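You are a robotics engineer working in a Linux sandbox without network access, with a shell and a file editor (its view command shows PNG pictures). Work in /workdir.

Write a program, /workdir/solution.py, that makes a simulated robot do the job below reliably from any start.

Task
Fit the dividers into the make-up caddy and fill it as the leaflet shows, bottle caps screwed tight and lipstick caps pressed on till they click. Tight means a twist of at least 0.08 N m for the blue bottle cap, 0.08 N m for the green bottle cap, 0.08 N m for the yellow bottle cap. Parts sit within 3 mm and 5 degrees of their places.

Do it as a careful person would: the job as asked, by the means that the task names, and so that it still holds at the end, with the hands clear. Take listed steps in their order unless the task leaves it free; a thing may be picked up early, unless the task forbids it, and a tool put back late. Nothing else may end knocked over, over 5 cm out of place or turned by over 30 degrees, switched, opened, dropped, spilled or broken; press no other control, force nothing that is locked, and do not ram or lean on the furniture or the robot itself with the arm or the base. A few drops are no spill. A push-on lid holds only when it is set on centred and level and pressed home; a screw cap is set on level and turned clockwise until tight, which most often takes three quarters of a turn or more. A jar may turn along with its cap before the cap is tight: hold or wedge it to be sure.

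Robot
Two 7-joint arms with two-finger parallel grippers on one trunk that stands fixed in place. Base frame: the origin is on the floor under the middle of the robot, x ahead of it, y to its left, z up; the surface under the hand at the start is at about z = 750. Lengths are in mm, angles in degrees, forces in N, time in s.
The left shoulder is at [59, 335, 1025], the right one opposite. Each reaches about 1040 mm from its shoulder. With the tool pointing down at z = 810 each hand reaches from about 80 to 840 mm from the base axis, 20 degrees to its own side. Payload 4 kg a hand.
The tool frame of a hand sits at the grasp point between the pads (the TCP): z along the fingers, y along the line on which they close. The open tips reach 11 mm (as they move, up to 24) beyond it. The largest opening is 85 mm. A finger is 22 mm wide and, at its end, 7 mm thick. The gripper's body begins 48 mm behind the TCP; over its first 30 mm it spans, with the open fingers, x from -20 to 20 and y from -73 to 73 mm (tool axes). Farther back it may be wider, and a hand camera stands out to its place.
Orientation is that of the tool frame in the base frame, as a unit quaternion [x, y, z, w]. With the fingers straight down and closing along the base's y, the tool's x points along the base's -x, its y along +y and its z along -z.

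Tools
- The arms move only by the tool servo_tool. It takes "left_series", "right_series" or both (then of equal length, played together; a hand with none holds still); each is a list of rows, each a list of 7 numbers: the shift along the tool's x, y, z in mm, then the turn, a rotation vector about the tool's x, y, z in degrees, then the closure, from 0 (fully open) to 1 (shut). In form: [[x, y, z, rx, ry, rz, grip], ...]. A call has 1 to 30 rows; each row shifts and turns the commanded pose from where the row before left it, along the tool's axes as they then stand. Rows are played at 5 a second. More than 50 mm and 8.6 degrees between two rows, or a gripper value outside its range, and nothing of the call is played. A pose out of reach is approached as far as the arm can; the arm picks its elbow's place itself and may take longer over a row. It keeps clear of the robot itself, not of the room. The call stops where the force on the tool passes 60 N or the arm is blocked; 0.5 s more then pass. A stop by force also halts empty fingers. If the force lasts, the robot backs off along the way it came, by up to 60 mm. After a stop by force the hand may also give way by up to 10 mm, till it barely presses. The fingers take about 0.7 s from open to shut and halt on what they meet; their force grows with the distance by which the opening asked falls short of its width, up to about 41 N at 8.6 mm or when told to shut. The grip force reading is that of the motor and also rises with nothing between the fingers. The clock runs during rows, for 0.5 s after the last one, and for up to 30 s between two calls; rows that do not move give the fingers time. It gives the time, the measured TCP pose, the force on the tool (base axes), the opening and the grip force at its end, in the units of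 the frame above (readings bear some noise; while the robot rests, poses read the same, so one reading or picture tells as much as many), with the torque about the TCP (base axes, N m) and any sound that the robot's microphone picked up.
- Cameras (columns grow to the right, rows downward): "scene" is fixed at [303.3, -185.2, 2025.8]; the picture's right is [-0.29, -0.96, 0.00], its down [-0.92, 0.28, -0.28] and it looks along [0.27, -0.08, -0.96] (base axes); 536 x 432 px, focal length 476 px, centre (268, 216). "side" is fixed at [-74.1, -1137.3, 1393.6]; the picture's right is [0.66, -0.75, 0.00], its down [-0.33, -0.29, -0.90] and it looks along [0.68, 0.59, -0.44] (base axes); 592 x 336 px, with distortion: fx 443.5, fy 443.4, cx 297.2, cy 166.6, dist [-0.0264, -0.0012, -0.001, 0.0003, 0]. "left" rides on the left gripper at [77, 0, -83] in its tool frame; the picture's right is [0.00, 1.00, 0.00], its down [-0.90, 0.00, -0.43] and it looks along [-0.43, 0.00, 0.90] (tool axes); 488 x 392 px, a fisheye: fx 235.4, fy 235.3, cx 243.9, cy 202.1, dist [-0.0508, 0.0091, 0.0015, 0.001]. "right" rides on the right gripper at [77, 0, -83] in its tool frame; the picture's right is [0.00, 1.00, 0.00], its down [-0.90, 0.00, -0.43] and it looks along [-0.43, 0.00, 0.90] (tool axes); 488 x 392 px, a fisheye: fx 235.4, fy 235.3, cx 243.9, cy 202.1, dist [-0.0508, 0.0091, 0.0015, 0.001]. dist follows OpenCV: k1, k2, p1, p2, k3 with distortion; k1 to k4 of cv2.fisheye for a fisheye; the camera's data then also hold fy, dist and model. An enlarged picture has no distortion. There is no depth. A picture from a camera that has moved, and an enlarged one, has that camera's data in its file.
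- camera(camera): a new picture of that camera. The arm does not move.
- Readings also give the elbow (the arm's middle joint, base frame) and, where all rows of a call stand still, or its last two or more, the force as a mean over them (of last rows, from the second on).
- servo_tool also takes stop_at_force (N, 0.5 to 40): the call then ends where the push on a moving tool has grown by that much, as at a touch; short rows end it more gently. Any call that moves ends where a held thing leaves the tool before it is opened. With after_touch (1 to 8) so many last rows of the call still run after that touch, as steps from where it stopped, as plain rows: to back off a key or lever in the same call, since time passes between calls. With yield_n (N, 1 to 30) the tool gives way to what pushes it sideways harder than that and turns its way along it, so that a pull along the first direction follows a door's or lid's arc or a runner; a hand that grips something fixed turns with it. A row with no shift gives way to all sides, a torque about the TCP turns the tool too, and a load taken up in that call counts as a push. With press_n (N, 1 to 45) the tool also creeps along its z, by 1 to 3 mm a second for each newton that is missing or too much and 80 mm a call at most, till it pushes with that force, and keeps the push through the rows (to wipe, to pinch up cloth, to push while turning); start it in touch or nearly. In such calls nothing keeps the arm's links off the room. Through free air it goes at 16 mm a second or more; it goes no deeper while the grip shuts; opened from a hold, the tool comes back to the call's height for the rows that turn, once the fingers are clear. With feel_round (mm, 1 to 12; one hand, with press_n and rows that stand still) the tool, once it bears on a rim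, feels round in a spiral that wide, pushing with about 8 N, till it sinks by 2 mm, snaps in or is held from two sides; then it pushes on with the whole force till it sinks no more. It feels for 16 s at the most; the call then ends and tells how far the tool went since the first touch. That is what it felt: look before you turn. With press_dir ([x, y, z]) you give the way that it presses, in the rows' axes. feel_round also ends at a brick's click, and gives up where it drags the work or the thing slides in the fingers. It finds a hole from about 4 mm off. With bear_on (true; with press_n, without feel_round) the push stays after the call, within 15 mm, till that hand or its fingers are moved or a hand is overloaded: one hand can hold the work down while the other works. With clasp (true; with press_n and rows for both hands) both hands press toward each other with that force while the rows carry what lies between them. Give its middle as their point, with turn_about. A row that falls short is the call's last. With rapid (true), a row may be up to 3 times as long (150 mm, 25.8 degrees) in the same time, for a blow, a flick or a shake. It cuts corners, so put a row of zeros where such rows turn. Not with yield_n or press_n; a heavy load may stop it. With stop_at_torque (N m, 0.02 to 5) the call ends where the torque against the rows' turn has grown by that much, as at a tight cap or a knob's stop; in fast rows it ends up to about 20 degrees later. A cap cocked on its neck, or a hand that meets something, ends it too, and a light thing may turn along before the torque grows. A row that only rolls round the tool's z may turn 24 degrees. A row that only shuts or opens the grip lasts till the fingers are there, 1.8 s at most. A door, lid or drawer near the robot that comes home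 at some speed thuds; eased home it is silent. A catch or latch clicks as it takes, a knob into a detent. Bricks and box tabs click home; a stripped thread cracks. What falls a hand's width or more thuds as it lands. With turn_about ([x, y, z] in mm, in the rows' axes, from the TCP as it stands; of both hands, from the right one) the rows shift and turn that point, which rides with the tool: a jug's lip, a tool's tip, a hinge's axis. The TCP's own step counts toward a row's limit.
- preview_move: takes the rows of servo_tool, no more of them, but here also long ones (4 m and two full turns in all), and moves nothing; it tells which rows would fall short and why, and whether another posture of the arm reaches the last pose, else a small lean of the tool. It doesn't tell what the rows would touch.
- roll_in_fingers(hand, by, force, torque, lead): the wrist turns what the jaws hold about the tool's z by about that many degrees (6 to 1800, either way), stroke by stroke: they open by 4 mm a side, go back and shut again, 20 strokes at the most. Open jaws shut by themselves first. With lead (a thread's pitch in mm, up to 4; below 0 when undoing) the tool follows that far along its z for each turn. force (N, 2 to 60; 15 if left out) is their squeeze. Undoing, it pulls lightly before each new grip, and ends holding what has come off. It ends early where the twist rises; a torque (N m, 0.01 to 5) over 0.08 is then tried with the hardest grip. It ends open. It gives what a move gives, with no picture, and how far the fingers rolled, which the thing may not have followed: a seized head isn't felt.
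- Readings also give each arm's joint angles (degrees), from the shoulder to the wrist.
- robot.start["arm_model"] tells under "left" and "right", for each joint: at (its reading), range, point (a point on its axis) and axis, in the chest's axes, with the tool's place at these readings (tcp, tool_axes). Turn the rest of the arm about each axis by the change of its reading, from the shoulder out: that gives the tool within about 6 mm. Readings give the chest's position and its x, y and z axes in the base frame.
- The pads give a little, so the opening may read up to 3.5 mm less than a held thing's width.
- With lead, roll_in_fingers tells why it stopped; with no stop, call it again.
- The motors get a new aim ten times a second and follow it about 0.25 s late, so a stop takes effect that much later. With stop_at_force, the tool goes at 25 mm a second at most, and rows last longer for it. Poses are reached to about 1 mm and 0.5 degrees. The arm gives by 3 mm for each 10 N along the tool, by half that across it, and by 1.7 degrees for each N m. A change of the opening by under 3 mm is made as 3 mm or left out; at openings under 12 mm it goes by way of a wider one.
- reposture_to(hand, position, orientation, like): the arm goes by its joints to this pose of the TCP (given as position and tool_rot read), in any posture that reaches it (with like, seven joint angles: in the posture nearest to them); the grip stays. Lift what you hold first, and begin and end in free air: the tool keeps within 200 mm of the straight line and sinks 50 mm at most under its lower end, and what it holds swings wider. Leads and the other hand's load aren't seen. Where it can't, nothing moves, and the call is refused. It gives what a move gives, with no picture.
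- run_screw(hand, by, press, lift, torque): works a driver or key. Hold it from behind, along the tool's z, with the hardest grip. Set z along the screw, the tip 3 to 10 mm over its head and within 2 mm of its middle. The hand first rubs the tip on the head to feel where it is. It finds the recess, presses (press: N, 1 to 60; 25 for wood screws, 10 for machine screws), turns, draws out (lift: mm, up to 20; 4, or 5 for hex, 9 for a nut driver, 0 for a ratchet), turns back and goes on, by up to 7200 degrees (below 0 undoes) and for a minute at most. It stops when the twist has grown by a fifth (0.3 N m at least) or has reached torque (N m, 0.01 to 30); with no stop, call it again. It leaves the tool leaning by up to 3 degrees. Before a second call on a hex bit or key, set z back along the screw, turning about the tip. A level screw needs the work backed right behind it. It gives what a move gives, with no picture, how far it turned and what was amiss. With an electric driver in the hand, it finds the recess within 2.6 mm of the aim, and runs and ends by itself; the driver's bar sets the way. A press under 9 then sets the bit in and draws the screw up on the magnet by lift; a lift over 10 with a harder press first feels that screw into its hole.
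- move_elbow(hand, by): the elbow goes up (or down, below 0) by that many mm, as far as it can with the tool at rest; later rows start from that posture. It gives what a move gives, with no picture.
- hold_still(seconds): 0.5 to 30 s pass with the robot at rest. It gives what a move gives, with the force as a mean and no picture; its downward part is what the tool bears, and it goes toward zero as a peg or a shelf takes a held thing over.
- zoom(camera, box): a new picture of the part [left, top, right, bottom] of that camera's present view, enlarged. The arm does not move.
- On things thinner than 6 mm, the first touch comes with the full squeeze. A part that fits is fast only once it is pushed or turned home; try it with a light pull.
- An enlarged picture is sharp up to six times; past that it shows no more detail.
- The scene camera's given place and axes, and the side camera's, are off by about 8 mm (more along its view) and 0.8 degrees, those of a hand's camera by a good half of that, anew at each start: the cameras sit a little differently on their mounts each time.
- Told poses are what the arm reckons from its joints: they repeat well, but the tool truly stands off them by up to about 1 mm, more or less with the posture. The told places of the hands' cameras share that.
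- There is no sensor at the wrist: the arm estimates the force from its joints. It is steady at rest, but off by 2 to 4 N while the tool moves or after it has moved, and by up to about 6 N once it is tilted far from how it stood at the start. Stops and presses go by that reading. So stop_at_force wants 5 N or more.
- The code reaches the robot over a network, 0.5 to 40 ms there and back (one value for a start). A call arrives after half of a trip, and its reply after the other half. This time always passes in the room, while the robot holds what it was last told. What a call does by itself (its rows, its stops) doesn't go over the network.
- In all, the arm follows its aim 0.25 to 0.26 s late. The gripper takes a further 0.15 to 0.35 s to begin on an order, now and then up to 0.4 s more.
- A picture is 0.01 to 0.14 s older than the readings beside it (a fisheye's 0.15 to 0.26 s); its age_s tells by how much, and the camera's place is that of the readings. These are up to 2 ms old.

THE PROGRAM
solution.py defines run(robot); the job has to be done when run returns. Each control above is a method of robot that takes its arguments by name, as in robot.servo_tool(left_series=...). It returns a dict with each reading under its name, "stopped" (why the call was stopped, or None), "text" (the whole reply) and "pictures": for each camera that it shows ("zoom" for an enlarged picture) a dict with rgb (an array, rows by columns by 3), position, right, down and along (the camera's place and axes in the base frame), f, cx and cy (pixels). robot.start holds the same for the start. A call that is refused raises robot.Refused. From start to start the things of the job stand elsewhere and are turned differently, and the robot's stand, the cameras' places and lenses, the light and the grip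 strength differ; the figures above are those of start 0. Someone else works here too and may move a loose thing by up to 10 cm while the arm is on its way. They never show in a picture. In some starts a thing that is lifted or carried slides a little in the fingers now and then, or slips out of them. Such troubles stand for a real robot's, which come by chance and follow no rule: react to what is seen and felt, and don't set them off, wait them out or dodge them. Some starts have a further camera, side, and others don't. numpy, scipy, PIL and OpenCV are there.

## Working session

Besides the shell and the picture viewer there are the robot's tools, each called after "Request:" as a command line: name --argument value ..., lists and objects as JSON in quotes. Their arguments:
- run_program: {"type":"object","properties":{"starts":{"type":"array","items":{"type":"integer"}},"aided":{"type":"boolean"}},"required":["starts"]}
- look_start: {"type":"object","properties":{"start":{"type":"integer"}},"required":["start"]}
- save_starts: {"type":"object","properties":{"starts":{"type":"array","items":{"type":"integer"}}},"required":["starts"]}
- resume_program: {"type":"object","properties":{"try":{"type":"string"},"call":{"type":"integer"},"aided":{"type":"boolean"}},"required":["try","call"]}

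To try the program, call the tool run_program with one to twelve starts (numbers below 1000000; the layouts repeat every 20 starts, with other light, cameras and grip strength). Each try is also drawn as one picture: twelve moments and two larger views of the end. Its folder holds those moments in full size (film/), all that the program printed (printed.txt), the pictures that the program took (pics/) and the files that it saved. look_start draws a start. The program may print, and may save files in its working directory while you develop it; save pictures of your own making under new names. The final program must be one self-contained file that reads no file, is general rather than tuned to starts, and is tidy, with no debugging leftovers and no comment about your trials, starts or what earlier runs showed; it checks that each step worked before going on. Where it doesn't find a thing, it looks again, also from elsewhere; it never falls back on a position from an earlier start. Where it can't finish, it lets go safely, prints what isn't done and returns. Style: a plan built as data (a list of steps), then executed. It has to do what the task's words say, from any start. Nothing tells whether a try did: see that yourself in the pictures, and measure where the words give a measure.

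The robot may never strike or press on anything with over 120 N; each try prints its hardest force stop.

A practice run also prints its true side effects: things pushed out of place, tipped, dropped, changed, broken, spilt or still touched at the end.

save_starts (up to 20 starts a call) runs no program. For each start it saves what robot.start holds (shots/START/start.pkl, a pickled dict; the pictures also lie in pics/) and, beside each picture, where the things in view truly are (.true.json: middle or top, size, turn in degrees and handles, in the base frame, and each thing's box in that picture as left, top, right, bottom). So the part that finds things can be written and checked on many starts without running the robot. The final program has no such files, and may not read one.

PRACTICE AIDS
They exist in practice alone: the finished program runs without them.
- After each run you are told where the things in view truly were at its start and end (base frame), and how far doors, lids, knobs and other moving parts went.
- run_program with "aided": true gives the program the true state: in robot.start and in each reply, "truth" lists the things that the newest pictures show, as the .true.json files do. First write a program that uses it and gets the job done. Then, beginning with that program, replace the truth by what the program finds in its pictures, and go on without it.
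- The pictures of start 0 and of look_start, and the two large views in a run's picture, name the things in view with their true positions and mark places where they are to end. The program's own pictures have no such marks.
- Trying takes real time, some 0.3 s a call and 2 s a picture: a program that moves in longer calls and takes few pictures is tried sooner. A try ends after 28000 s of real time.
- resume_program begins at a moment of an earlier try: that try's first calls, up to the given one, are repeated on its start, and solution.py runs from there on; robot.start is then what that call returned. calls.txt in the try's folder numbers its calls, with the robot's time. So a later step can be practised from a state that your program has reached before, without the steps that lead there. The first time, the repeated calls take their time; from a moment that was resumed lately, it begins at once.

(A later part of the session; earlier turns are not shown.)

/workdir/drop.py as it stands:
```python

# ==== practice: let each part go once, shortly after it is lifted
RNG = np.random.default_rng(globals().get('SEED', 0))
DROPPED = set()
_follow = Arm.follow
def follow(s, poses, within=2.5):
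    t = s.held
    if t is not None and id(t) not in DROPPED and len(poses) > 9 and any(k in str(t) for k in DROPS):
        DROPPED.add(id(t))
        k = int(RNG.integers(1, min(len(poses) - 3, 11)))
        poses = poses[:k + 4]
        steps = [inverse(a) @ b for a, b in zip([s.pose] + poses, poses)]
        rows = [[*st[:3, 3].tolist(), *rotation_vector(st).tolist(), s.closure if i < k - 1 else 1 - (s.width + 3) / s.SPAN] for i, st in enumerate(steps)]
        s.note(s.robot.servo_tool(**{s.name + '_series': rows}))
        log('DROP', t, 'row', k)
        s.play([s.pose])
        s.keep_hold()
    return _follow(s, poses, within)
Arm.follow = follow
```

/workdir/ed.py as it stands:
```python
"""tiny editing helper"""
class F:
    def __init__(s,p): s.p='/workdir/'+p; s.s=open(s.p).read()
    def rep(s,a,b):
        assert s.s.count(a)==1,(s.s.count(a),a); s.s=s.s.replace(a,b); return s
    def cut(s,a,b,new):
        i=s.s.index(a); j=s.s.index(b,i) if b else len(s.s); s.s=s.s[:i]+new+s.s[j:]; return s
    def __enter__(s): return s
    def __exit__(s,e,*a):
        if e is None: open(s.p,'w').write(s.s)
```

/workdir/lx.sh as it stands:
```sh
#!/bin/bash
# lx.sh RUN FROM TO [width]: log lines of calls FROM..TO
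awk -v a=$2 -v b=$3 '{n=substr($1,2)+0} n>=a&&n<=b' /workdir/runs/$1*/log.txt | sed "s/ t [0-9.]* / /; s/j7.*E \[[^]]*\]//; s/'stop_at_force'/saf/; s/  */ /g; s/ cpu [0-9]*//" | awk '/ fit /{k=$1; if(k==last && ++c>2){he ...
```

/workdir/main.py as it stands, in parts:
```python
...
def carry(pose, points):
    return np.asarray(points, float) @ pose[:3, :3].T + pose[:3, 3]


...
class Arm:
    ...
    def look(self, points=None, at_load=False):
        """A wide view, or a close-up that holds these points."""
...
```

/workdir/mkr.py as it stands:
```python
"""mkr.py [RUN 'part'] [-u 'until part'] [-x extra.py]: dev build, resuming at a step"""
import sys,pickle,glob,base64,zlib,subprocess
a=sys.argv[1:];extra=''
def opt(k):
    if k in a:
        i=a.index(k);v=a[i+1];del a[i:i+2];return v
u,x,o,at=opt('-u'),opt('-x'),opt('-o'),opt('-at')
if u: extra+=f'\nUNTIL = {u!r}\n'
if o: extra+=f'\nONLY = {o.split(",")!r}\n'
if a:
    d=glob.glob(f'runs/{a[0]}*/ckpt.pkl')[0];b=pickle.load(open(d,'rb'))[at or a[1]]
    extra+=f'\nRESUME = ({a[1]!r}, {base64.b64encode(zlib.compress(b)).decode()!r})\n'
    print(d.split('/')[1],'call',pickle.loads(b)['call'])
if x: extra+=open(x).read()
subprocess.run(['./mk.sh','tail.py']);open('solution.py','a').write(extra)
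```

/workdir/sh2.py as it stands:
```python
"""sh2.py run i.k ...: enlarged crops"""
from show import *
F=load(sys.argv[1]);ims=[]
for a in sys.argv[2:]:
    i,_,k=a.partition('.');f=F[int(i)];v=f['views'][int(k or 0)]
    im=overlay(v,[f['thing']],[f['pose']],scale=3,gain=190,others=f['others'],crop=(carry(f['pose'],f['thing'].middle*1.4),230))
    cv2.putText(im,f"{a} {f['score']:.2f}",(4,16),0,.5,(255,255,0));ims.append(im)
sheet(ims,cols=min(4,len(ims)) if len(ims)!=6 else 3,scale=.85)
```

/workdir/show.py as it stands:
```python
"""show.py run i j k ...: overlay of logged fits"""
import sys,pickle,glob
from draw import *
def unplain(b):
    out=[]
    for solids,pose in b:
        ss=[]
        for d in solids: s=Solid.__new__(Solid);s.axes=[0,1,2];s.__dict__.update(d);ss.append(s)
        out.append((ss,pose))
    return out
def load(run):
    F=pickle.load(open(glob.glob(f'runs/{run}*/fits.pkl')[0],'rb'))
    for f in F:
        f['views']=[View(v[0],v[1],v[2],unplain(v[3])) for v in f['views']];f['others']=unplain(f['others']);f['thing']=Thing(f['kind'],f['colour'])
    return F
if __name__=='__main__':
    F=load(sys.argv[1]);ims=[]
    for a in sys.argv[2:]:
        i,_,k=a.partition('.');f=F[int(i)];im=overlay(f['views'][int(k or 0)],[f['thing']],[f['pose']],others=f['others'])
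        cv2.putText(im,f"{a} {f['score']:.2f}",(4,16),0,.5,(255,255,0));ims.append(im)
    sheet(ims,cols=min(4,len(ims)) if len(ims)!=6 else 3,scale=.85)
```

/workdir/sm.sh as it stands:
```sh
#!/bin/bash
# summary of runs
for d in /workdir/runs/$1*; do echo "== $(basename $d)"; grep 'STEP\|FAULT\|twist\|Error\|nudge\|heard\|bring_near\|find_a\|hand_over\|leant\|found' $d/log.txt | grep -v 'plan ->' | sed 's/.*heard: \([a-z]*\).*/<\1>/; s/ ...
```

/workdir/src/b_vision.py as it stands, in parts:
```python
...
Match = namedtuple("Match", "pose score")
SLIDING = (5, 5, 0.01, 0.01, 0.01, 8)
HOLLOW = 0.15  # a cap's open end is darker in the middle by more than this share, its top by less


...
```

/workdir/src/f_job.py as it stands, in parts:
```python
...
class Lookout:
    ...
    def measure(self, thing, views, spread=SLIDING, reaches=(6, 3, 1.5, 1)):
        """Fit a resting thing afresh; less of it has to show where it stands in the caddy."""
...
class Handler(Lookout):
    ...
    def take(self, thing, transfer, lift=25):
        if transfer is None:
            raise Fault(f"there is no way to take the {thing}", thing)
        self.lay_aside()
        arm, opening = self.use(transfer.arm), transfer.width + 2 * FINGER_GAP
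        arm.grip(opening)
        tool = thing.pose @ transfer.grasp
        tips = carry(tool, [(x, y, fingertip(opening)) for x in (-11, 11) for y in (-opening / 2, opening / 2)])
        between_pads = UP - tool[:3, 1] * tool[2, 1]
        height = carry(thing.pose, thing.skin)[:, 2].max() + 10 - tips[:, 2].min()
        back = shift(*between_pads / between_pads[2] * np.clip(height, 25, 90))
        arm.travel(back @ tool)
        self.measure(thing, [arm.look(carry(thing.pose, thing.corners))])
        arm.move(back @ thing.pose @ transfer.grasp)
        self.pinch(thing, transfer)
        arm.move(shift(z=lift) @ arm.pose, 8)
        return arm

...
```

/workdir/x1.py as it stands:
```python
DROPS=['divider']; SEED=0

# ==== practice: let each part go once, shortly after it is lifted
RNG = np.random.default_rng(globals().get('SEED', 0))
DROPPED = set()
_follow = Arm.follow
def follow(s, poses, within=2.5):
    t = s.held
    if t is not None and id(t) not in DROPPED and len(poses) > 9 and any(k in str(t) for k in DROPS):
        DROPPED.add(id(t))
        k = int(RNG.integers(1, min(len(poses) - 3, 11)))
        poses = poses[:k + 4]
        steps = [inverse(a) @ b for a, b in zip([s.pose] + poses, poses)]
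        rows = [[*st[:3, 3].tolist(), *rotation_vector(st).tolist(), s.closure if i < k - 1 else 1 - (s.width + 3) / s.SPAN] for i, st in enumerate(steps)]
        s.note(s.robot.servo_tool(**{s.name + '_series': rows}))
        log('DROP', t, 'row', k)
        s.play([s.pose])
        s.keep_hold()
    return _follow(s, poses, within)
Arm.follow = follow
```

```bash
cd /workdir; awk '{n=substr($1,2)+0} n>=465&&n<=560' runs/031_start18/log.txt | grep ' fit \|STEP\|nudge\|FAULT' | sed 's/  */ /g' | cut -c1-200 | awk '{k=$1; if(k==last && ++c>2){next} if(k!=last)c=0; last=k; print}' | head -40; ./lx.sh 031_start18 473 492 170 30 | grep -v ' fit '
```

```text
[467] STEP green bottle+
[473] fit 117 cream caddy views 2 score 0.94 moved [0.3 1.6 0. ] [ 0. -0. -0.2] at [366.5 1.6 769. ] err [-0.5 -0.4 -0. ] yaw -0.37 tilt 0.0 0
[473] fit 118 green closed bottle views 2 score 0.87 moved [ 0.6 -1.9 0. ] [ -0. -0. -15.2] at [349.8 1.9 794.5] err [-0.2 -0.1 0.5] yaw 0.43 tilt 0.0 0
[473] nudge green closed bottle cpu 34
[477] fit 119 green closed bottle views 1 score 0.62 moved [ 0.2 -0.2 -0. ] [-0. -0. 6.2] at [350. 1.7 794.5] err [ 0. -0.3 0.5] yaw 6.63 tilt 0.0 0
[491] fit 120 cream caddy views 2 score 0.94 moved [ 0.1 -0. 0. ] [-0. 0. -0.] at [366.6 1.6 769. ] err [ 0.6 -0.4 -0. ] yaw -0.38 tilt 0.0 0
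[491] fit 121 green closed bottle views 2 score 0.95 moved [0.4 0.3 0. ] [ 0. -0. -5.7] at [350.2 2.5 794.5] err [ 0.2 -0.5 0.5] yaw 0.07 tilt 0.0 0
[491] nudge green closed bottle cpu 35
[495] fit 122 green closed bottle views 1 score 0.63 moved [-0.1 0. -0. ] [ 0. -0. 7.9] at [350.2 2.5 794.5] err [ 0.2 -0.5 0.5] yaw 8.0 tilt 0.0 0
[509] fit 123 cream caddy views 2 score 0.94 moved [-0.2 0.1 0. ] [-0. 0. -0.] at [366.4 1.6 769. ] err [-0.6 -0.4 -0. ] yaw -0.38 tilt 0.0 0
[509] fit 124 green closed bottle views 2 score 0.9 moved [ 0. -0.3 0. ] [-0. -0. -8.3] at [349.2 1.8 794.5] err [ 0.2 -0.2 0.5] yaw -0.52 tilt 0.0 0
[509] nudge green closed bottle cpu 37
[513] fit 125 green closed bottle views 1 score 0.56 moved [ 0.3 -0.4 -0. ] [ 0. -0. 6.] at [349.5 1.4 794.5] err [ 0.5 -0.6 0.5] yaw 5.46 tilt 0.0 0
[527] fit 126 cream caddy views 2 score 0.94 moved [ 0.2 -0.1 0. ] [-0. 0. -0.] at [366.6 1.6 769. ] err [-0.4 -0.4 -0. ] yaw -0.39 tilt 0.0 0
[527] fit 127 green closed bottle views 2 score 0.87 moved [-0.6 -0.2 0. ] [-0. 0. -5.7] at [348.8 1.4 794.5] err [-0.2 -0.6 0.5] yaw -0.2 tilt 0.0 0
[527] nudge green closed bottle cpu 38
[531] fit 128 green closed bottle views 1 score 0.69 moved [ 0.2 -0.1 -0. ] [ 0. -0. 7.6] at [349. 1.4 794.5] err [-0. -0.6 0.5] yaw 7.43 tilt 0.0 0
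[540] FAULT the green closed bottle does not stay in its place
[542] STEP green bottle++
[548] fit 129 cream caddy views 2 score 0.94 moved [0. 0.2 0. ] [-0. 0. -0.] at [366.6 1.7 769. ] err [-0.4 -0.3 0. ] yaw -0.39 tilt 0.0 0
[548] fit 130 green closed bottle views 2 score 0.89 moved [0.3 0.3 0. ] [ 0. -0. -7.9] at [349.2 2.5 794.5] err [ 0.2 -0.5 0.5] yaw -0.52 tilt 0.0 0
[548] nudge green closed bottle cpu 40
[552] fit 131 green closed bottle views 1 score 0.65 moved [ 0. -0.4 -0. ] [ 0. -0. 6.6] at [349.2 2.1 794.5] err [ 0.2 -0.9 0.5] yaw 6.08 tilt 0.0 0
[473] nudge green closed bottle
[473] plan green closed bottle
[473] plan -> ('right', 'lean', 0, 'twist', 55, 71)
[473] take green closed bottle
[474] r 1 [299.6 65.4 874.3] F [-1.3 1.3 0.9] Mz 0.05 w 38.4 0.1 
[475] r 19 [349.4 1.5 875.9] F [-0.7 0. 0.8] Mz 0.0 w 38.4 0.1 
[478] r 2 [350.5 2.2 876.1] F [-0.7 0.4 -0.2] Mz 0.05 w 38.4 0.0 
[479] r 6 {saf: 10} [349. 1. 850.9] F [0.4 0.5 1. ] Mz 0.01 w 38.4 0.0 
[480] r 1 [349.4 1.2 851.2] F [0.8 0.3 1. ] Mz -0.03 w 25.6 33.0 
[481] r 2 [349.4 1.3 853. ] F [ 0.5 0.5 -0.4] Mz 0.02 w 25.6 33.2 
[482] r 3 [349.9 0.8 854.9] F [-0.1 0. 0.2] Mz 0.07 w 25.6 33.3 
[483] r 5 {saf: 6} [350.2 1.5 851. ] F [-0.2 0. 5.3] Mz 0.03 w 25.6 33.3 
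[484] r 1 [350.1 0.9 848.3] F [ 0.1 -0.2 1. ] Mz 0.05 w 37.2 0.1 
[485] r 4 [350.6 1.1 873.4] F [ 0.3 -0.4 -0.2] Mz -0.02 w 37.2 0.2 
[485] inspect green closed bottle
[486] r 4 [376. -89.2 874. ] F [-1.3 0.2 -0.2] Mz -0.03 w 37.2 0.0 
[489] r 3 [388.3 -19.5 873.4] F [0.3 0.3 1.6] Mz -0.03 w 37.2 0.1 
[491] nudge green closed bottle
[491] plan green closed bottle
[491] plan -> ('right', 'lean', 0, 'twist', 65, 71)
[491] take green closed bottle
[492] r 1 [388. -19.3 873.1] F [0.3 0.3 1.6] Mz -0.01 w 37.2 0.1 
```

```bash
cd /workdir; python3 sh2.py 031_start18 119 122 125 121.0
```

```text
(no output)
```

View /workdir/v/m.png

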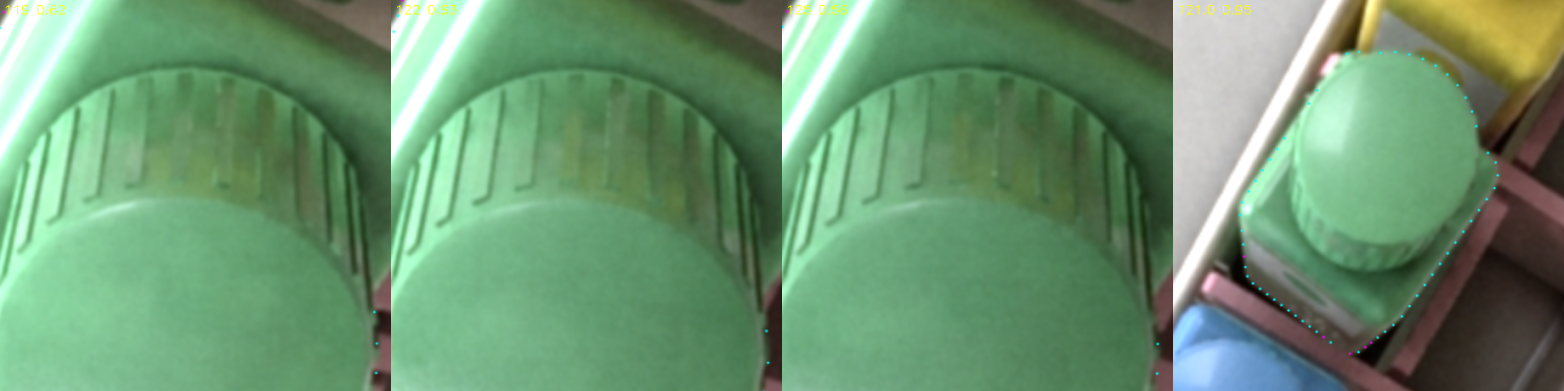

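```bash
cd /workdir; ./lx.sh 031_start16 183 212 200 50
```

```text
[183] r 1 [ 703. -242.7 822.1] F [ 0.5 -0.8 0. ] Mz 0.13 w 33.1 31.7 
[184] r 5 [ 703. -242.7 846.6] F [-0.2 -0.6 -1.6] Mz -0.11 w 33.1 30.5 
[185] r 23 [381.4 -55.7 925.7] F [ 0.1 -0.1 -1.3] Mz -0.08 w 33.1 31.0 
[187] fit 53 green bottle views 1 score 0.94 moved [-0.6 0.3 1.7] [-0.1 -0.4 0.1] at [382. -56.9 894.3] err [-0. -0.9 -1.7] yaw -0.44 tilt 0.33 0
[187] fit 54 green bottle views 1 score 0.92 moved [-1.1 0.2 -1.2] [-0.1 -0.2 0.1] at [381.9 -57.2 893.7] err [-0.1 -1.2 -2.3] yaw -0.48 tilt 0.11 0
[187] fit 55 green bottle views 1 score 0.74 moved [-1.4 0.1 -2.3] [-0. -0.9 0.1] at [381.8 -57.9 891.3] err [-0.2 -1.9 -4.7] yaw -0.47 tilt 0.82 0
[188] fit 56 cream caddy views 1 score 0.85 moved [-0.2 -0.1 0. ] [ 0. -0. 0.1] at [365.2 -0.6 769. ] err [-0.8 0.4 0. ] yaw -0.25 tilt 0.0 0
[189] r 9 [381. 0.2 871.7] F [-0.3 -0.7 -0.8] Mz -0.01 w 33.1 30.8 
[191] fit 57 green bottle views 1 score 0.95 moved [ 0.8 -0.2 -0.5] [ 0.1 -0.4 -0.2] at [381.2 0.1 841.1] err [-0.8 0.1 -0.9] yaw -0.26 tilt 0.44 0
[191] fit 58 green bottle views 1 score 0.97 moved [ 0.3 -0.3 -3.4] [-0. -0.2 -0.3] at [381.1 -0.4 840.5] err [-0.9 -0.4 -1.5] yaw -0.2 tilt 0.2 0
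[191] fit 59 green bottle views 1 score 0.62 moved [-0.8 -0. -2.2] [ 0.2 -1. -0.1] at [381.3 -1.8 835.8] err [-0.7 -1.8 -6.2] yaw -0.34 tilt 1.0 0
[192] fit 60 cream caddy views 2 score 0.88 moved [0.1 0.1 0. ] [ 0. -0. -0.] at [365.2 -0.6 769. ] err [-0.8 0.4 0. ] yaw -0.26 tilt 0.0 0
[193] r 2 [382.1 -0.7 867.3] F [ 0.2 -0.8 -2.3] Mz 0.03 w 33.1 31.1 
[194] r 2 [382.8 -0.7 867.4] F [ 0.1 -0.5 -1.9] Mz -0.05 w 33.1 31.0 
[195] r 13 {saf: 10} [382.6 0.5 851.5] F [-0.3 -0.6 -1.7] Mz -0.06 w 33.1 31.3 stopped in row 8 (right hand): touch
[195] FAULT the green bottle does not go in
[197] r 8 [382.9 0.1 926.9] F [ 0.4 -1.1 -1.1] Mz -0.1 w 33.1 31.6 
[197] STEP green bottle+
[198] r 3 [381.7 -55.1 927.4] F [ 0.2 -1. -2. ] Mz -0.08 w 33.1 31.1 
[200] fit 61 green bottle views 1 score 0.97 moved [-0.4 0.2 0.3] [-0.3 0.3 0.1] at [382.1 -55.4 896.1] err [-0.9 -0.4 -1.9] yaw -0.14 tilt 0.57 1
[200] fit 62 green bottle views 1 score 0.92 moved [-1. 0.2 -2.5] [-0.2 0.6 0.1] at [382.1 -55.9 895.4] err [-0.9 -0.9 -2.6] yaw -0.17 tilt 0.75 1
[200] fit 63 green bottle views 1 score 0.73 moved [-1.3 0.2 -2.3] [ 0.1 -0.7 0.1] at [381.9 -56.7 891.7] err [-1.1 -1.7 -6.3] yaw -0.09 tilt 0.6 1
[201] fit 64 cream caddy views 1 score 0.86 moved [-0.1 0.2 0. ] [ 0. -0. 0.] at [365.1 -0.4 769. ] err [-0.9 0.6 0. ] yaw -0.24 tilt 0.0 0
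[202] r 7 [382.1 -0.5 872.1] F [ 0.4 -0.9 -0.8] Mz -0.09 w 33.1 31.0 
[204] fit 65 green bottle views 1 score 0.97 moved [ 0.5 -0.2 -0.4] [ 0.3 -0.4 0. ] at [382.2 -0.4 841.7] err [-0.8 0.6 -1.3] yaw -0.21 tilt 0.27 0
[204] fit 66 green bottle views 1 score 0.95 moved [ 0.1 -0.3 -3.4] [ 0.2 -0.1 -0. ] at [382.1 -0.8 841.2] err [-0.9 0.2 -1.8] yaw -0.18 tilt 0.04 0
[204] fit 67 green bottle views 1 score 0.62 moved [-0.9 -0.1 -2.6] [ 0.2 -0.9 -0. ] at [382.3 -2.1 836.9] err [-0.7 -1.1 -6.1] yaw -0.19 tilt 0.83 0
[205] fit 68 cream caddy views 2 score 0.89 moved [ 0.2 -0.2 0. ] [ 0. -0. -0.] at [365.3 -0.5 769. ] err [-0.7 0.5 0. ] yaw -0.25 tilt 0.0 0
[206] r 2 [382.4 -0.1 866.6] F [-0.3 0.4 0.2] Mz 0.03 w 32.8 31.2 
[207] r 2 [381.9 -1.3 867.8] F [ 0.3 0.4 -1.7] Mz -0.01 w 32.8 31.0 
[208] r 2 [382.6 -0.1 866.3] F [-0.8 0.1 -1.1] Mz -0.11 w 32.8 30.9 
[209] r 12 {saf: 10} [382.6 -1.2 832.1] F [ 0.4 -0.3 -1. ] Mz 0.0 w 32.8 31.1 
[210] r 8 {saf: 7} [383. -0.9 824.4] F [ 0.4 -0.3 0.2] Mz -0.02 w 32.8 31.3 stopped in row 8 (right hand): touch
[211] r 1 [382.9 -1. 824.3] F [ 0.2 -0.5 -0.2] Mz -0.02 w 45.2 0.0 
[212] r 5 [382.5 -1. 872.1] F [-0.9 -0.8 0.2] Mz -0.21 w 45.2 0.0 
[212] inspect green bottle
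```

```bash
cd /workdir; cat > e1.py <<'E'
from ed import F
with F('src/b_vision.py') as f:
    f.rep('''SLIDING = (5, 5, 0.01, 0.01, 0.01, 8)
''','''SLIDING = (5, 5, 0.01, 0.01, 0.01, 8)
SEATED = (1.5, 1.5, 0.01, 0.01, 0.01, 0.2)
''')
with F('src/f_job.py') as f:
    f.rep('''        self.measure(thing, [arm.look(carry(thing.pose, thing.corners))])
''','''        self.measure(thing, [arm.look(carry(thing.pose, thing.corners))], SEATED if thing.base else SLIDING)
''')
E
python3 e1.py && (echo "DROPS=['bottle','lipstick','caddy']; SEED=1"; cat drop.py) > x1.py && python3 mkr.py -x x1.py && python3 -c "import solution"
```

```text
(no output)
```

Request:
run_program --starts '[20,23,26]' --aided true

```text
start 20: the program ran to its end; ended at 918 s after 577 calls; force stops 0; side effects: none; picture: runs/032_start20/film.png
truly, at the start (base frame, mm): cream make-up caddy middle [613.0, -8.0, 775.0], turned 97.0 degrees; long pink divider middle [756.0, 247.0, 780.0], turned -93.0 degrees; short pink divider middle [754.0, 199.0, 780.0], turned -93.0 degrees; short pink divider middle [752.0, 151.0, 780.0], turned -93.0 degrees; red lipstick middle [545.0, 282.0, 791.0], turned -18.0 degrees; orange lipstick middle [620.0, 112.0, 791.0], turned -112.0 degrees; purple lipstick middle [780.0, -51.0, 791.0], turned -65.0 degrees; blue lotion bottle middle [786.0, -302.0, 792.0], turned 108.0 degrees; green lotion bottle middle [547.0, -312.0, 792.0], turned -108.0 degrees; yellow lotion bottle middle [694.0, -87.0, 792.0], turned -90.0 degrees; red lipstick cap middle [693.0, -371.0, 773.0], turned 135.0 degrees; orange lipstick cap middle [647.0, -211.0, 773.0], turned -115.0 degrees; purple lipstick cap middle [559.0, -380.0, 773.0], turned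 82.0 degrees; blue bottle cap middle [709.0, -155.0, 766.0], turned -21.0 degrees; green bottle cap middle [584.0, 189.0, 766.0], turned -168.0 degrees; yellow bottle cap middle [753.0, -211.0, 766.0], turned 115.0 degrees
truly, at the end (base frame, mm): cream make-up caddy middle [365.0, 1.0, 769.0], turned 90.0 degrees; long pink divider middle [370.0, 1.0, 776.0], turned -179.0 degrees; short pink divider middle [365.0, 23.0, 776.0], turned 90.0 degrees; short pink divider middle [366.0, -21.0, 776.0], turned 90.0 degrees; red lipstick middle [545.0, 282.0, 791.0], turned -18.0 degrees; orange lipstick middle [620.0, 112.0, 791.0], turned -112.0 degrees; purple lipstick middle [780.0, -51.0, 791.0], turned -65.0 degrees; blue lotion bottle middle [366.0, -170.0, 786.0], turned -130.0 degrees; green lotion bottle middle [547.0, -312.0, 792.0], turned -108.0 degrees; yellow lotion bottle middle [694.0, -87.0, 792.0], turned -90.0 degrees; red lipstick cap middle [693.0, -371.0, 773.0], turned 135.0 degrees; orange lipstick cap middle [647.0, -211.0, 773.0], turned -115.0 degrees; purple lipstick cap middle [559.0, -380.0, 773.0], turned 82.0 degrees; blue bottle cap middle [709.0, -155.0, 766.0], turned -21.0 degrees; green bottle cap middle [584.0, 189.0, 766.0], turned -168.0 degrees; yellow bottle cap middle [753.0, -211.0, 766.0], turned 115.0 degrees
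caddy: the cream caddy has slipped from the fingers
blue bottle: the blue bottle has slipped from the fingers
blue bottle: the blue bottle is not where it was
blue bottle: the blue bottle does not go in
blue bottle: the blue bottle does not go in
blue bottle: the blue bottle is not where it was
blue bottle: the blue bottle does not go in
blue bottle: the blue bottle is not where it was
blue bottle: the blue bottle does not go in
blue bottle: the blue bottle is not where it was
blue bottle: the blue bottle does not go in
Not done: blue bottle, green bottle, yellow bottle, blue bottle cap, green bottle cap, yellow bottle cap, red lipstick, orange lipstick, purple lipstick, red lipstick cap, orange lipstick cap, purple lipstick cap, all parts

start 23: the program ran to its end; ended at 2672 s after 1845 calls; force stops 0; side effects: none; picture: runs/032_start23/film.png
truly, at the start (base frame, mm): cream make-up caddy middle [606.0, -26.0, 775.0], turned -87.0 degrees; long pink divider middle [688.0, 271.0, 780.0], turned -87.0 degrees; short pink divider middle [690.0, 223.0, 780.0], turned -87.0 degrees; short pink divider middle [692.0, 175.0, 780.0], turned -87.0 degrees; red lipstick middle [613.0, 88.0, 791.0], turned 90.0 degrees; orange lipstick middle [761.0, 173.0, 791.0], turned -129.0 degrees; purple lipstick middle [512.0, 160.0, 791.0], turned -177.0 degrees; blue lotion bottle middle [693.0, 7.0, 792.0], turned 40.0 degrees; green lotion bottle middle [751.0, -4.0, 792.0], turned -179.0 degrees; yellow lotion bottle middle [509.0, -126.0, 792.0], turned -89.0 degrees; red lipstick cap middle [508.0, -57.0, 773.0], turned 111.0 degrees; orange lipstick cap middle [719.0, -332.0, 773.0], turned -152.0 degrees; purple lipstick cap middle [634.0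, -199.0, 773.0], turned 174.0 degrees; blue bottle cap middle [558.0, -185.0, 766.0], turned -66.0 degrees; green bottle cap middle [568.0, 81.0, 766.0], turned -109.0 degrees; yellow bottle cap middle [487.0, -14.0, 766.0], turned -103.0 degrees
truly, at the end (base frame, mm): cream make-up caddy middle [368.0, 1.0, 769.0], turned -93.0 degrees; long pink divider middle [363.0, 1.0, 776.0], turned 177.0 degrees; short pink divider middle [367.0, -21.0, 776.0], turned -93.0 degrees; short pink divider middle [369.0, 23.0, 776.0], turned -93.0 degrees; red lipstick middle [349.0, 45.0, 793.0], turned -138.0 degrees; orange lipstick middle [345.0, 1.0, 793.0], turned -112.0 degrees; purple lipstick middle [343.0, -42.0, 793.0], turned -73.0 degrees; blue lotion bottle middle [388.0, 43.0, 794.0], turned -3.0 degrees; green lotion bottle middle [385.0, -1.0, 794.0], turned -94.0 degrees; yellow lotion bottle middle [382.0, -44.0, 794.0], turned -3.0 degrees; red lipstick cap middle [428.0, -11.0, 761.0], turned 90.0 degrees; orange lipstick cap middle [719.0, -332.0, 773.0], turned -152.0 degrees; purple lipstick cap middle [634.0, -199.0, 773.0], turned 174.0 degrees; blue bottle cap middle [388.0, 43.0, 830.0], turned 105.0 degrees; green bottle cap middle [385.0, -1.0, 830.0], turned -76.0 degrees; yellow bottle cap middle [382.0, -44.0, 830.0], turned 9.0 degrees
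caddy: the cream caddy has slipped from the fingers
blue bottle: the blue bottle has slipped from the fingers
green bottle: the green bottle has slipped from the fingers
yellow bottle: the yellow bottle has slipped from the fingers
blue bottle cap: the blue bottle cap has slipped from the fingers
green bottle cap: the green bottle cap has slipped from the fingers
yellow bottle cap: the yellow bottle cap has slipped from the fingers
red lipstick: the red lipstick has slipped from the fingers
orange lipstick: the orange lipstick has slipped from the fingers
purple lipstick: the purple lipstick has slipped from the fingers
red lipstick cap: the red lipstick cap has slipped from the fingers
red lipstick cap: the red lipstick cap is not where it was
red lipstick cap: the red lipstick cap is not where it was
red lipstick cap: the red lipstick cap is not where it was
red lipstick cap: the red lipstick cap is not where it was
red lipstick cap: the red lipstick cap is not where it was
red lipstick cap: the red lipstick cap is not where it was
red lipstick cap: the red lipstick cap is not where it was
red lipstick cap: the red lipstick cap is not where it was
red lipstick cap: the red lipstick cap is not where it was
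Not done: red lipstick cap, orange lipstick cap, purple lipstick cap, all parts

start 26: the program ran to its end; ended at 2235 s after 1508 calls; force stops 0; side effects: none; picture: runs/032_start26/film.png
truly, at the start (base frame, mm): cream make-up caddy middle [666.0, -17.0, 775.0], turned -10.0 degrees; long pink divider middle [713.0, 382.0, 780.0], turned -92.0 degrees; short pink divider middle [712.0, 334.0, 780.0], turned -92.0 degrees; short pink divider middle [710.0, 286.0, 780.0], turned -92.0 degrees; red lipstick middle [641.0, 201.0, 791.0], turned 53.0 degrees; orange lipstick middle [492.0, 252.0, 791.0], turned 117.0 degrees; purple lipstick middle [538.0, 208.0, 791.0], turned 58.0 degrees; blue lotion bottle middle [495.0, -146.0, 792.0], turned -31.0 degrees; green lotion bottle middle [772.0, -81.0, 792.0], turned 101.0 degrees; yellow lotion bottle middle [542.0, -249.0, 792.0], turned -93.0 degrees; red lipstick cap middle [497.0, -6.0, 773.0], turned -98.0 degrees; orange lipstick cap middle [577.0, -135.0, 773.0], turned 111.0 degrees; purple lipstick cap middle [521.0, 109.0, 773.0], turned 58.0 degrees; blue bottle cap middle [702.0, -103.0, 766.0], turned -18.0 degrees; green bottle cap middle [774.0, 120.0, 766.0], turned 87.0 degrees; yellow bottle cap middle [521.0, -67.0, 766.0], turned 90.0 degrees
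truly, at the end (base frame, mm): cream make-up caddy middle [366.0, -6.0, 769.0], turned 76.0 degrees; long pink divider middle [371.0, -8.0, 776.0], turned 166.0 degrees; short pink divider middle [360.0, -28.0, 776.0], turned 76.0 degrees; short pink divider middle [371.0, 15.0, 776.0], turned 76.0 degrees; red lipstick middle [376.0, -55.0, 793.0], turned -95.0 degrees; orange lipstick middle [388.0, -12.0, 793.0], turned 155.0 degrees; purple lipstick middle [399.0, 30.0, 793.0], turned 86.0 degrees; blue lotion bottle middle [339.0, -44.0, 794.0], turned 77.0 degrees; green lotion bottle middle [350.0, -2.0, 794.0], turned 76.0 degrees; yellow lotion bottle middle [360.0, 41.0, 794.0], turned -13.0 degrees; red lipstick cap middle [376.0, -55.0, 818.0], turned -102.0 degrees; orange lipstick cap middle [388.0, -12.0, 818.0], turned -139.0 degrees; purple lipstick cap middle [399.0, 30.0, 818.0], turned 76.0 degrees; blue bottle cap middle [339.0, -44.0, 830.0], turned 68.0 degrees; green bottle cap middle [350.0, -2.0, 830.0], turned 35.0 degrees; yellow bottle cap middle [360.0, 41.0, 830.0], turned -156.0 degrees
caddy: the cream caddy has slipped from the fingers
blue bottle: the blue bottle has slipped from the fingers
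green bottle: the green bottle has slipped from the fingers
green bottle: the green bottle has slipped from the fingers
yellow bottle: the yellow bottle has slipped from the fingers
blue bottle cap: the blue bottle cap has slipped from the fingers
green bottle cap: the green bottle cap has slipped from the fingers
green bottle cap: there is no way to take the green bottle cap
yellow bottle cap: the yellow bottle cap has slipped from the fingers
red lipstick: the red lipstick has slipped from the fingers
orange lipstick: the orange lipstick has slipped from the fingers
purple lipstick: the purple lipstick has slipped from the fingers
red lipstick cap: the red lipstick cap has slipped from the fingers
red lipstick cap: there is no way to take the red lipstick cap
red lipstick cap: there is no way to take the red lipstick cap
orange lipstick cap: the orange lipstick cap has slipped from the fingers
purple lipstick cap: the purple lipstick cap has slipped from the fingers
The caddy is filled.
```

```bash
cd /workdir; ./sm.sh 032_start20; grep 'fit .* blue bottle\|STEP\|FAULT\|marks\|examine' runs/032_start20/log.txt | awk '{n=substr($1,2)+0} n>=160&&n<=300' | sed 's/  */ /g' | cut -c1-190 | awk '{k=$1; if(k==last && ++c>1){next} if(k!=last)c=0; last=k; print}' | head -40
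```

```text
== 032_start20
[0] the cameras [8] the desk find_all [34] caddy <thud> [44] FAULT cream caddy has slipped from the fingers find_again {0 0.95 [600.1 -10.6 774.5] tilt 0.48 | [602, -10, 775], 0} [56] caddy+ [75] longD [106] first shortD [137] second shortD [168] blueB <thud> [179] FAULT blueB has slipped from the fingers find_again {1 0.72 [ 776.7 -338.1  773.5] tilt 89.64 | [783, -348, 772], 90} [191] blueB+ bring_near [220] FAULT blueB is not where it was find_again {2 0.71 [ 365.4 -170.3  798.1] tilt 0.07 | [366, -170, 786], 180} [232] blueB++ [259] FAULT blueB does not go in [261] blueB+++ [271] FAULT blueB does not go in [278] blueB++++ [282] FAULT blueB is not where it was find_again {3 0.69 [ 365.  -169.4  797.7] tilt 0.48 | [365, -169, 787], 180} find_all [334] found 4 wood full rack score 0.39 at [754.9 199.2 774.9] tilt 0.2 true None {5 0.74 [ 365.  -169.4  797.7] tilt 0.55 | [365, -169, 787], 180} {6 0.68 [ 364.6 -170.2  797.8] tilt 4.43 | [365, -169, 787], 180} [343] blueB+++++ [371] FAULT blueB does not go in [378] blueB++++++ [382] FAULT blueB is not where it was find_again {7 0.72 [ 364.2 -169.1  798. ] tilt 0.38 | [365, -169, 786], 180} find_all [433] found 8 wood full rack score 0.42 at [754.8 199.4 775.9] tilt 0.2 true None {9 0.73 [ 364.2 -169.1  798.1] tilt 0.27 | [365, -169, 786], 180} {10 0.72 [ 363.2 -168.5  798.4] tilt 2.09 | [365, -169, 786], 180} [443] blueB+++++++ [471] FAULT blueB does not go in [478] blueB++++++++ [482] FAULT blueB is not where it was find_again {11 0.7 [ 365.8 -169.7  798.7] tilt 2.31 | [366, -169, 787], 180} find_all [534] found 12 wood full rack score 0.42 at [754.5 199.  776.2] tilt 0.1 true None {13 0.74 [ 365.5 -169.4  798.7] tilt 0.14 | [366, -169, 787], 180} {14 0.72 [ 365.3 -169.   797.4] tilt 1.57 | [366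, -169, 787], 180} [544] blueB+++++++++ [571] FAULT blueB does not go in 
[168] STEP blue bottle
[168] examine blue bottle cpu 26
[173] fit 42 blue bottle views 1 score 0.99 moved [ 0.9 0.9 -0. ] [-0. 0. 0.2] at [ 785. -301.6 792.5] err [-1. 0.4 0.5] yaw 0.5 tilt 0.0 0
[179] FAULT the blue bottle has slipped from the fingers
[191] STEP blue bottle+
[191] examine blue bottle cpu 32
[200] fit 43 blue bottle views 3 score 0.78 moved [ 2. 0. -1.6] [ 0.1 -0.3 -1.2] at [ 778.6 -338.1 771.9] err [-4.4 9.9 -0.1] yaw 19.93 tilt 89.66 90
[200] fit 44 blue bottle views 3 score 0.78 moved [ 0.1 0.2 -0. ] [ 0. 0. -0.] at [ 778.8 -337.9 772.5] err [-4.2 10.1 0.5] yaw 19.92 tilt 90.0 90
[205] fit 45 blue bottle views 1 score 0.93 moved [ 0. -0. -0.] [-0. -0. -0.1] at [ 778.8 -337.9 772.5] err [-4.2 10.1 0.5] yaw 19.8 tilt 90.0 90
[212] fit 46 blue bottle views 1 score 0.97 moved [-0. -0. 0.1] [ 0.1 -0. -0.2] at [ 364.8 -170.3 814.5] err [-1.2 -0.3 10.5] yaw 0.35 tilt 0.13 180
[212] fit 47 blue bottle views 1 score 0.95 moved [ 2.4 -0. -0.7] [ 0.1 -0.4 -0.3] at [ 364.8 -169.9 813.5] err [-1.2 0.1 9.5] yaw 0.35 tilt 0.4 180
[220] fit 49 blue bottle views 1 score 0.49 moved [-3.7 1.3 0. ] [-0. 0. -2.1] at [ 361.3 -168.7 786.5] err [-4.7 1.3 0.5] yaw -2.08 tilt 0.0 180
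[220] FAULT the blue bottle is not where it was
[232] STEP blue bottle++
[232] examine blue bottle cpu 39
[241] fit 50 blue bottle views 3 score 0.88 moved [ 0.2 -0.2 -0.6] [-0.2 -0. -0.3] at [ 365.6 -170.5 797.5] err [-0.4 -0.5 11.5] yaw -0.18 tilt 0.21 180
[241] fit 51 blue bottle views 3 score 0.27 moved [ 0.7 -1.1 0. ] [-0. -0. -8.9] at [ 366.3 -171.6 786.5] err [ 0.3 -1.6 0.5] yaw -9.09 tilt 0.0 180
[245] fit 52 blue bottle views 1 score 1.0 moved [-0.3 0.4 -0. ] [-0. -0. 0.3] at [ 365.3 -170. 797.5] err [-0.7 -0. 11.5] yaw 0.1 tilt 0.21 180
[252] fit 53 blue bottle views 1 score 0.89 moved [-0.3 0. 0.1] [-0.5 -0. 0. ] at [293.1 -43.3 896.2] err [ 0.1 -0.3 11.2] yaw 0.48 tilt 0.55 180
[252] fit 54 blue bottle views 1 score 0.89 moved [-0.6 -0. -3. ] [-0.5 0. -0. ] at [292.8 -43.3 895.8] err [-0.2 -0.3 10.8] yaw 0.51 tilt 0.54 180
[256] fit 57 blue bottle views 1 score 0.89 moved [-0.1 -0. 0. ] [-0. 0.1 0. ] at [347. -44. 840.8] err [-1. -1. 10.8] yaw 0.13 tilt 0.25 180
[256] fit 58 blue bottle views 1 score 0.89 moved [-0.4 -0.1 -3.1] [-0. 0.2 0. ] at [346.7 -44. 840.4] err [-1.3 -1. 10.4] yaw 0.15 tilt 0.35 180
[259] FAULT the blue bottle does not go in
[261] STEP blue bottle+++
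[264] fit 61 blue bottle views 1 score 0.89 moved [-0. 0. 0.1] [-0. -0. 0.] at [292.9 -44.9 895.6] err [-0.1 -0.9 10.6] yaw 0.49 tilt 0.15 180
[264] fit 62 blue bottle views 1 score 0.89 moved [-0.4 -0. -3.1] [-0. 0.1 -0. ] at [292.6 -44.9 895.3] err [-0.4 -0.9 10.3] yaw 0.52 tilt 0.12 180
[268] fit 65 blue bottle views 1 score 0.88 moved [ 0. -0. -0.] [0.1 0.1 0. ] at [346.8 -44. 840.9] err [-0.2 -1. 10.9] yaw 0.49 tilt 0.05 180
[268] fit 66 blue bottle views 1 score 0.87 moved [-0.3 -0. -3.2] [0. 0.2 0. ] at [346.5 -44. 840.5] err [-0.5 -1. 10.5] yaw 0.48 tilt 0.12 180
[271] FAULT the blue bottle does not go in
[278] STEP blue bottle++++
[278] examine blue bottle cpu 40
[282] fit 69 blue bottle views 1 score 0.44 moved [-2.2 3.9 0. ] [-0. 0. -1.9] at [ 362.6 -165.6 786.5] err [-2.4 3.4 -0.5] yaw -1.94 tilt 0.0 180
[282] FAULT the blue bottle is not where it was
```

```bash
cd /workdir; ./sm.sh 032_start23 | cut -c1-6000 | sed 's/has slipped from the fingers/slip/g' | tail -c 2600
```

```text
tilt 98.67 | [428, -11, 761], 88} [1325] redL cap++ [1337] FAULT redL cap is not where it was find_again {19 0.61 [425.8 -12.3 764.4] tilt 70.77 | [428, -11, 761], 88} find_all [1388] found 20 wood full rack score 0.44 at [690.3 223.8 776.1] tilt 0.24 true None {21 0.63 [425.8 -12.2 763.1] tilt 48.11 | [428, -11, 761], 88} {22 0.66 [427.1 -11.8 761.4] tilt 95.97 | [428, -11, 761], 88} [1397] redL cap+++ [1409] FAULT redL cap is not where it was find_again {23 0.58 [425.8 -12.1 764.5] tilt 48.39 | [428, -11, 761], 88} find_all [1460] found 24 wood full rack score 0.42 at [690.6 223.8 775.9] tilt 0.12 true None {25 0.65 [425.9 -11.9 763.6] tilt 49.43 | [428, -11, 761], 88} {26 0.6 [426.8 -11.3 761.4] tilt 89.55 | [428, -11, 761], 88} [1469] redL cap++++ [1481] FAULT redL cap is not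 where it was find_again {27 0.63 [426.4 -11.9 763.7] tilt 69.77 | [428, -11, 761], 88} find_all [1532] found 28 wood full rack score 0.43 at [690.2 223.6 776.1] tilt 0.22 true None {29 0.71 [427.4 -11.9 761.4] tilt 66.09 | [428, -11, 761], 88} {30 0.65 [427.6 -11.3 761.9] tilt 92.71 | [428, -11, 761], 88} [1541] redL cap+++++ [1553] FAULT redL cap is not where it was find_again {31 0.63 [427.2 -11.7 758.6] tilt 92.29 | [428, -11, 761], 88} find_all [1604] found 32 wood full rack score 0.41 at [690.7 223.8 775.7] tilt 0.39 true None {33 0.62 [426.9 -11.8 760.8] tilt 115.47 | [428, -11, 761], 88} {34 0.64 [427.9 -12.2 762.4] tilt 70.84 | [428, -11, 761], 88} [1613] redL cap++++++ [1625] FAULT redL cap is not where it was find_again {35 0.57 [425.7 -12.  766.2] tilt 66.42 | [428, -11, 761], 88} find_all [1676] found 36 wood full rack score 0.4 at [690.3 223.5 776.4] tilt 0.21 true None {37 0.65 [425.6 -11.8 765.3] tilt 68.39 | [428, -11, 761], 88} {38 0.65 [427.3 -12.1 760.9] tilt 95.16 | [428, -11, 761], 88} [1685] redL cap+++++++ [1697] FAULT redL cap is not where it was find_again {39 0.59 [426.8 -12.1 761.7] tilt 82.23 | [428, -11, 761], 88} find_all [1748] found 40 wood full rack score 0.41 at [690.5 223.7 776.1] tilt 0.17 true None {41 0.63 [426.1 -11.6 762.9] tilt 51.13 | [428, -11, 761], 88} {42 0.66 [426.1 -11.5 765. ] tilt 70.08 | [428, -11, 761], 88} [1757] redL cap++++++++ [1772] FAULT redL cap is not where it was find_again {43 0.62 [426.9 -11.3 761.4] tilt 97.68 | [428, -11, 761], 88} find_all [1823] found 44 wood full rack score 0.42 at [690.5 223.4 776. ] tilt 0.27 true None {45 0.63 [426.8 -11.2 761. ] tilt 97.14 | [428, -11, 761], 88} {46 0.64 [427.1 -11.9 761.3] tilt 96.97 | [428, -11, 761], 88} [1832] redL cap+++++++++ [1844] FAULT redL cap is not where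 it was 
```

```bash
cd /workdir; grep 'fit .* red lipstick cap\|marks.*red lipstick cap\|FAULT' runs/032_start23/log.txt | awk '{n=substr($1,2)+0} n>=1285&&n<=1490' | sed 's/  */ /g' | cut -c1-190 | head -24
```

```text
[1334] fit 288 red lipstick cap views 3 score 0.93 moved [ 0.1 1.1 -0.2] [ 5.6 -10.2 -4.7] at [426.9 -11.4 761.7] err [-1.1 -0.4 0.7] yaw tilt 88.16 88
[1334] fit 289 red lipstick cap views 3 score 0.94 moved [ 0.1 -0. -0. ] [ 0. -0. -0.6] at [427. -11.4 761.5] err [-1. -0.4 0.5] yaw tilt 90.0 88
[1337] fit 290 red lipstick cap views 1 score 0.0 moved [-0. 0. 0.] [0. 0. 0.] at [427. -11.4 761.5] err [-1. -0.4 0.5] yaw tilt 90.0 88
[1337] FAULT the red lipstick cap is not where it was
[1406] fit 291 red lipstick cap views 3 score 0.93 moved [-0.2 0.3 -0.3] [-2.3 -7.2 -1.6] at [426.8 -11.4 761.2] err [-1.2 -0.4 0.2] yaw tilt 88.76 88
[1406] fit 292 red lipstick cap views 3 score 0.95 moved [ 0.1 0. -0. ] [-0. -0. 0.1] at [427. -11.4 761.5] err [-1. -0.4 0.5] yaw tilt 90.0 88
[1409] fit 293 red lipstick cap views 1 score 0.0 moved [0. 0. 0.] [0. 0. 0.] at [427. -11.4 761.5] err [-1. -0.4 0.5] yaw tilt 90.0 88
[1409] FAULT the red lipstick cap is not where it was
[1478] fit 294 red lipstick cap views 3 score 0.94 moved [ 0.1 -0.1 -0.3] [ 4.4 -1. 0.7] at [426.9 -11.4 761.2] err [-1.1 -0.4 0.2] yaw tilt 88.58 88
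[1478] fit 295 red lipstick cap views 3 score 0.94 moved [ 0.2 -0.1 -0. ] [ 0. -0. 0.3] at [427.1 -11.5 761.5] err [-0.9 -0.5 0.5] yaw tilt 90.0 88
[1481] fit 296 red lipstick cap views 1 score 0.0 moved [ 0. -0. 0.] [0. 0. 0.] at [427.1 -11.5 761.5] err [-0.9 -0.5 0.5] yaw tilt 90.0 88
[1481] FAULT the red lipstick cap is not where it was
```

```bash
cd /workdir; grep -n 'no way to take' runs/032_start26/log.txt | cut -c1-100; grep 'fit .* cap\|marks.*cap\|FAULT\|found\|plan -> (\|put_down\|STEP' runs/032_start26/log.txt | awk '{n=substr($1,2)+0} (n>=590&&n<=680)||(n>=1130&&n<=1320)' | sed 's/  */ /g; s/moved.*at /at /' | cut -c1-150 | awk '{k=$1 $2; if(k==last && ++c>1){next} if(k!=last)c=0; last=k; print}' | head -70
```

```text
777:[704] FAULT there is no way to take the green bottle cap
1423:[1286] FAULT there is no way to take the red lipstick cap
1459:[1309] FAULT there is no way to take the red lipstick cap
[633] STEP blue bottle++
[639] plan -> ('right', 'lean', 0, 'twist', 38, 54)
[657] STEP green bottle cap
[667] fit 151 green bottle cap views 3 score 0.87 at [774.3 118.8 766.9] err [ 0.3 -1.2 0.9] yaw tilt 0.12 0
[667] fit 152 green bottle cap views 3 score 0.87 at [774.3 118.6 766. ] err [ 0.3 -1.4 0. ] yaw tilt 0.0 0
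[670] fit 153 green bottle cap views 1 score 0.88 at [774.3 118.9 766. ] err [ 0.3 -1.1 0. ] yaw tilt 0.0 0
[670] marks 6 green bottle cap [0.15, -0.006] tilt 0.0 true 0
[670] plan -> ('left', 'lean', 10, 'twist', -3, 89)
[674] fit 154 green bottle cap views 1 score 0.93 at [774.1 118.9 766. ] err [ 0.1 -1.1 0. ] yaw tilt 0.0 0
[678] put_down cpu 85
[680] FAULT the green bottle cap has slipped from the fingers
[1140] STEP purple lipstick
[1140] plan -> ('left', 'lean', 0, 'twist', -4, 27)
[1150] FAULT the purple lipstick has slipped from the fingers
[1162] found 14 purple lipstick score 0.63 at [538.5 205.9 790.7] tilt 0.46 true ([538.0, 207.0, 791.0], 0)
[1203] found 15 wood full rack score 0.41 at [712.1 332.2 777. ] tilt 0.35 true None
[1203] found 16 purple lipstick score 0.63 at [538.5 205.9 790. ] tilt 0.45 true ([538.0, 207.0, 791.0], 0)
[1212] found 17 purple lipstick score 0.55 at [538.1 205.9 790.1] tilt 0.48 true ([538.0, 207.0, 791.0], 0)
[1212] STEP purple lipstick+
[1221] plan -> ('left', 'lean', 0, 'twist', -15, 27)
[1249] STEP red lipstick cap
[1252] fit 263 red lipstick cap views 1 score 1.0 at [497.3 -6.6 773.5] err [-0.7 -0.6 0.5] yaw tilt 0.0 0
[1252] marks 12 red lipstick cap [0.15, -0.003] tilt 0.0 true 0
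[1252] plan -> ('left', 'lean', 0, 'twist', 30, 36)
[1256] fit 264 red lipstick cap views 1 score 1.0 at [497. -6.6 773.5] err [-1. -0.6 0.5] yaw tilt 0.0 0
[1262] FAULT the red lipstick cap has slipped from the fingers
[1274] found 18 red lipstick cap score 0.84 at [415.9 -23.6 768.7] tilt 9.01 true ([419.0, -22.0, 767.0], 0)
[1274] STEP red lipstick cap+
[1283] fit 265 red lipstick cap views 3 score 0.78 at [418.2 -22.2 767. ] err [-0.8 -0.2 0. ] yaw tilt 4.03 0
[1283] fit 266 red lipstick cap views 3 score 0.75 at [418.2 -22.9 767.5] err [-0.8 -0.9 0.5] yaw tilt 0.0 0
[1286] fit 267 red lipstick cap views 1 score 0.92 at [418.2 -23. 767.5] err [-0.8 -1. 0.5] yaw tilt 0.0 0
[1286] marks 13 red lipstick cap [0.15, -0.041] tilt 0.0 true 0
[1286] FAULT there is no way to take the red lipstick cap
[1297] found 19 red lipstick cap score 0.76 at [415.6 -22.7 767.6] tilt 11.06 true ([419.0, -22.0, 767.0], 0)
[1297] STEP red lipstick cap++
[1306] fit 268 red lipstick cap views 3 score 0.78 at [418.1 -22.1 767.3] err [-0.9 -0.1 0.3] yaw tilt 3.37 0
[1306] fit 269 red lipstick cap views 3 score 0.74 at [418.1 -22.8 767.5] err [-0.9 -0.8 0.5] yaw tilt 0.0 0
[1309] fit 270 red lipstick cap views 1 score 0.95 at [418. -23.2 767.5] err [-1. -1.2 0.5] yaw tilt 0.0 0
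[1309] marks 14 red lipstick cap [0.15, -0.025] tilt 0.0 true 0
[1309] FAULT there is no way to take the red lipstick cap
[1320] found 20 red lipstick cap score 0.75 at [416.2 -24.6 768. ] tilt 9.82 true ([419.0, -22.0, 767.0], 0)
[1320] STEP red lipstick cap+++
```

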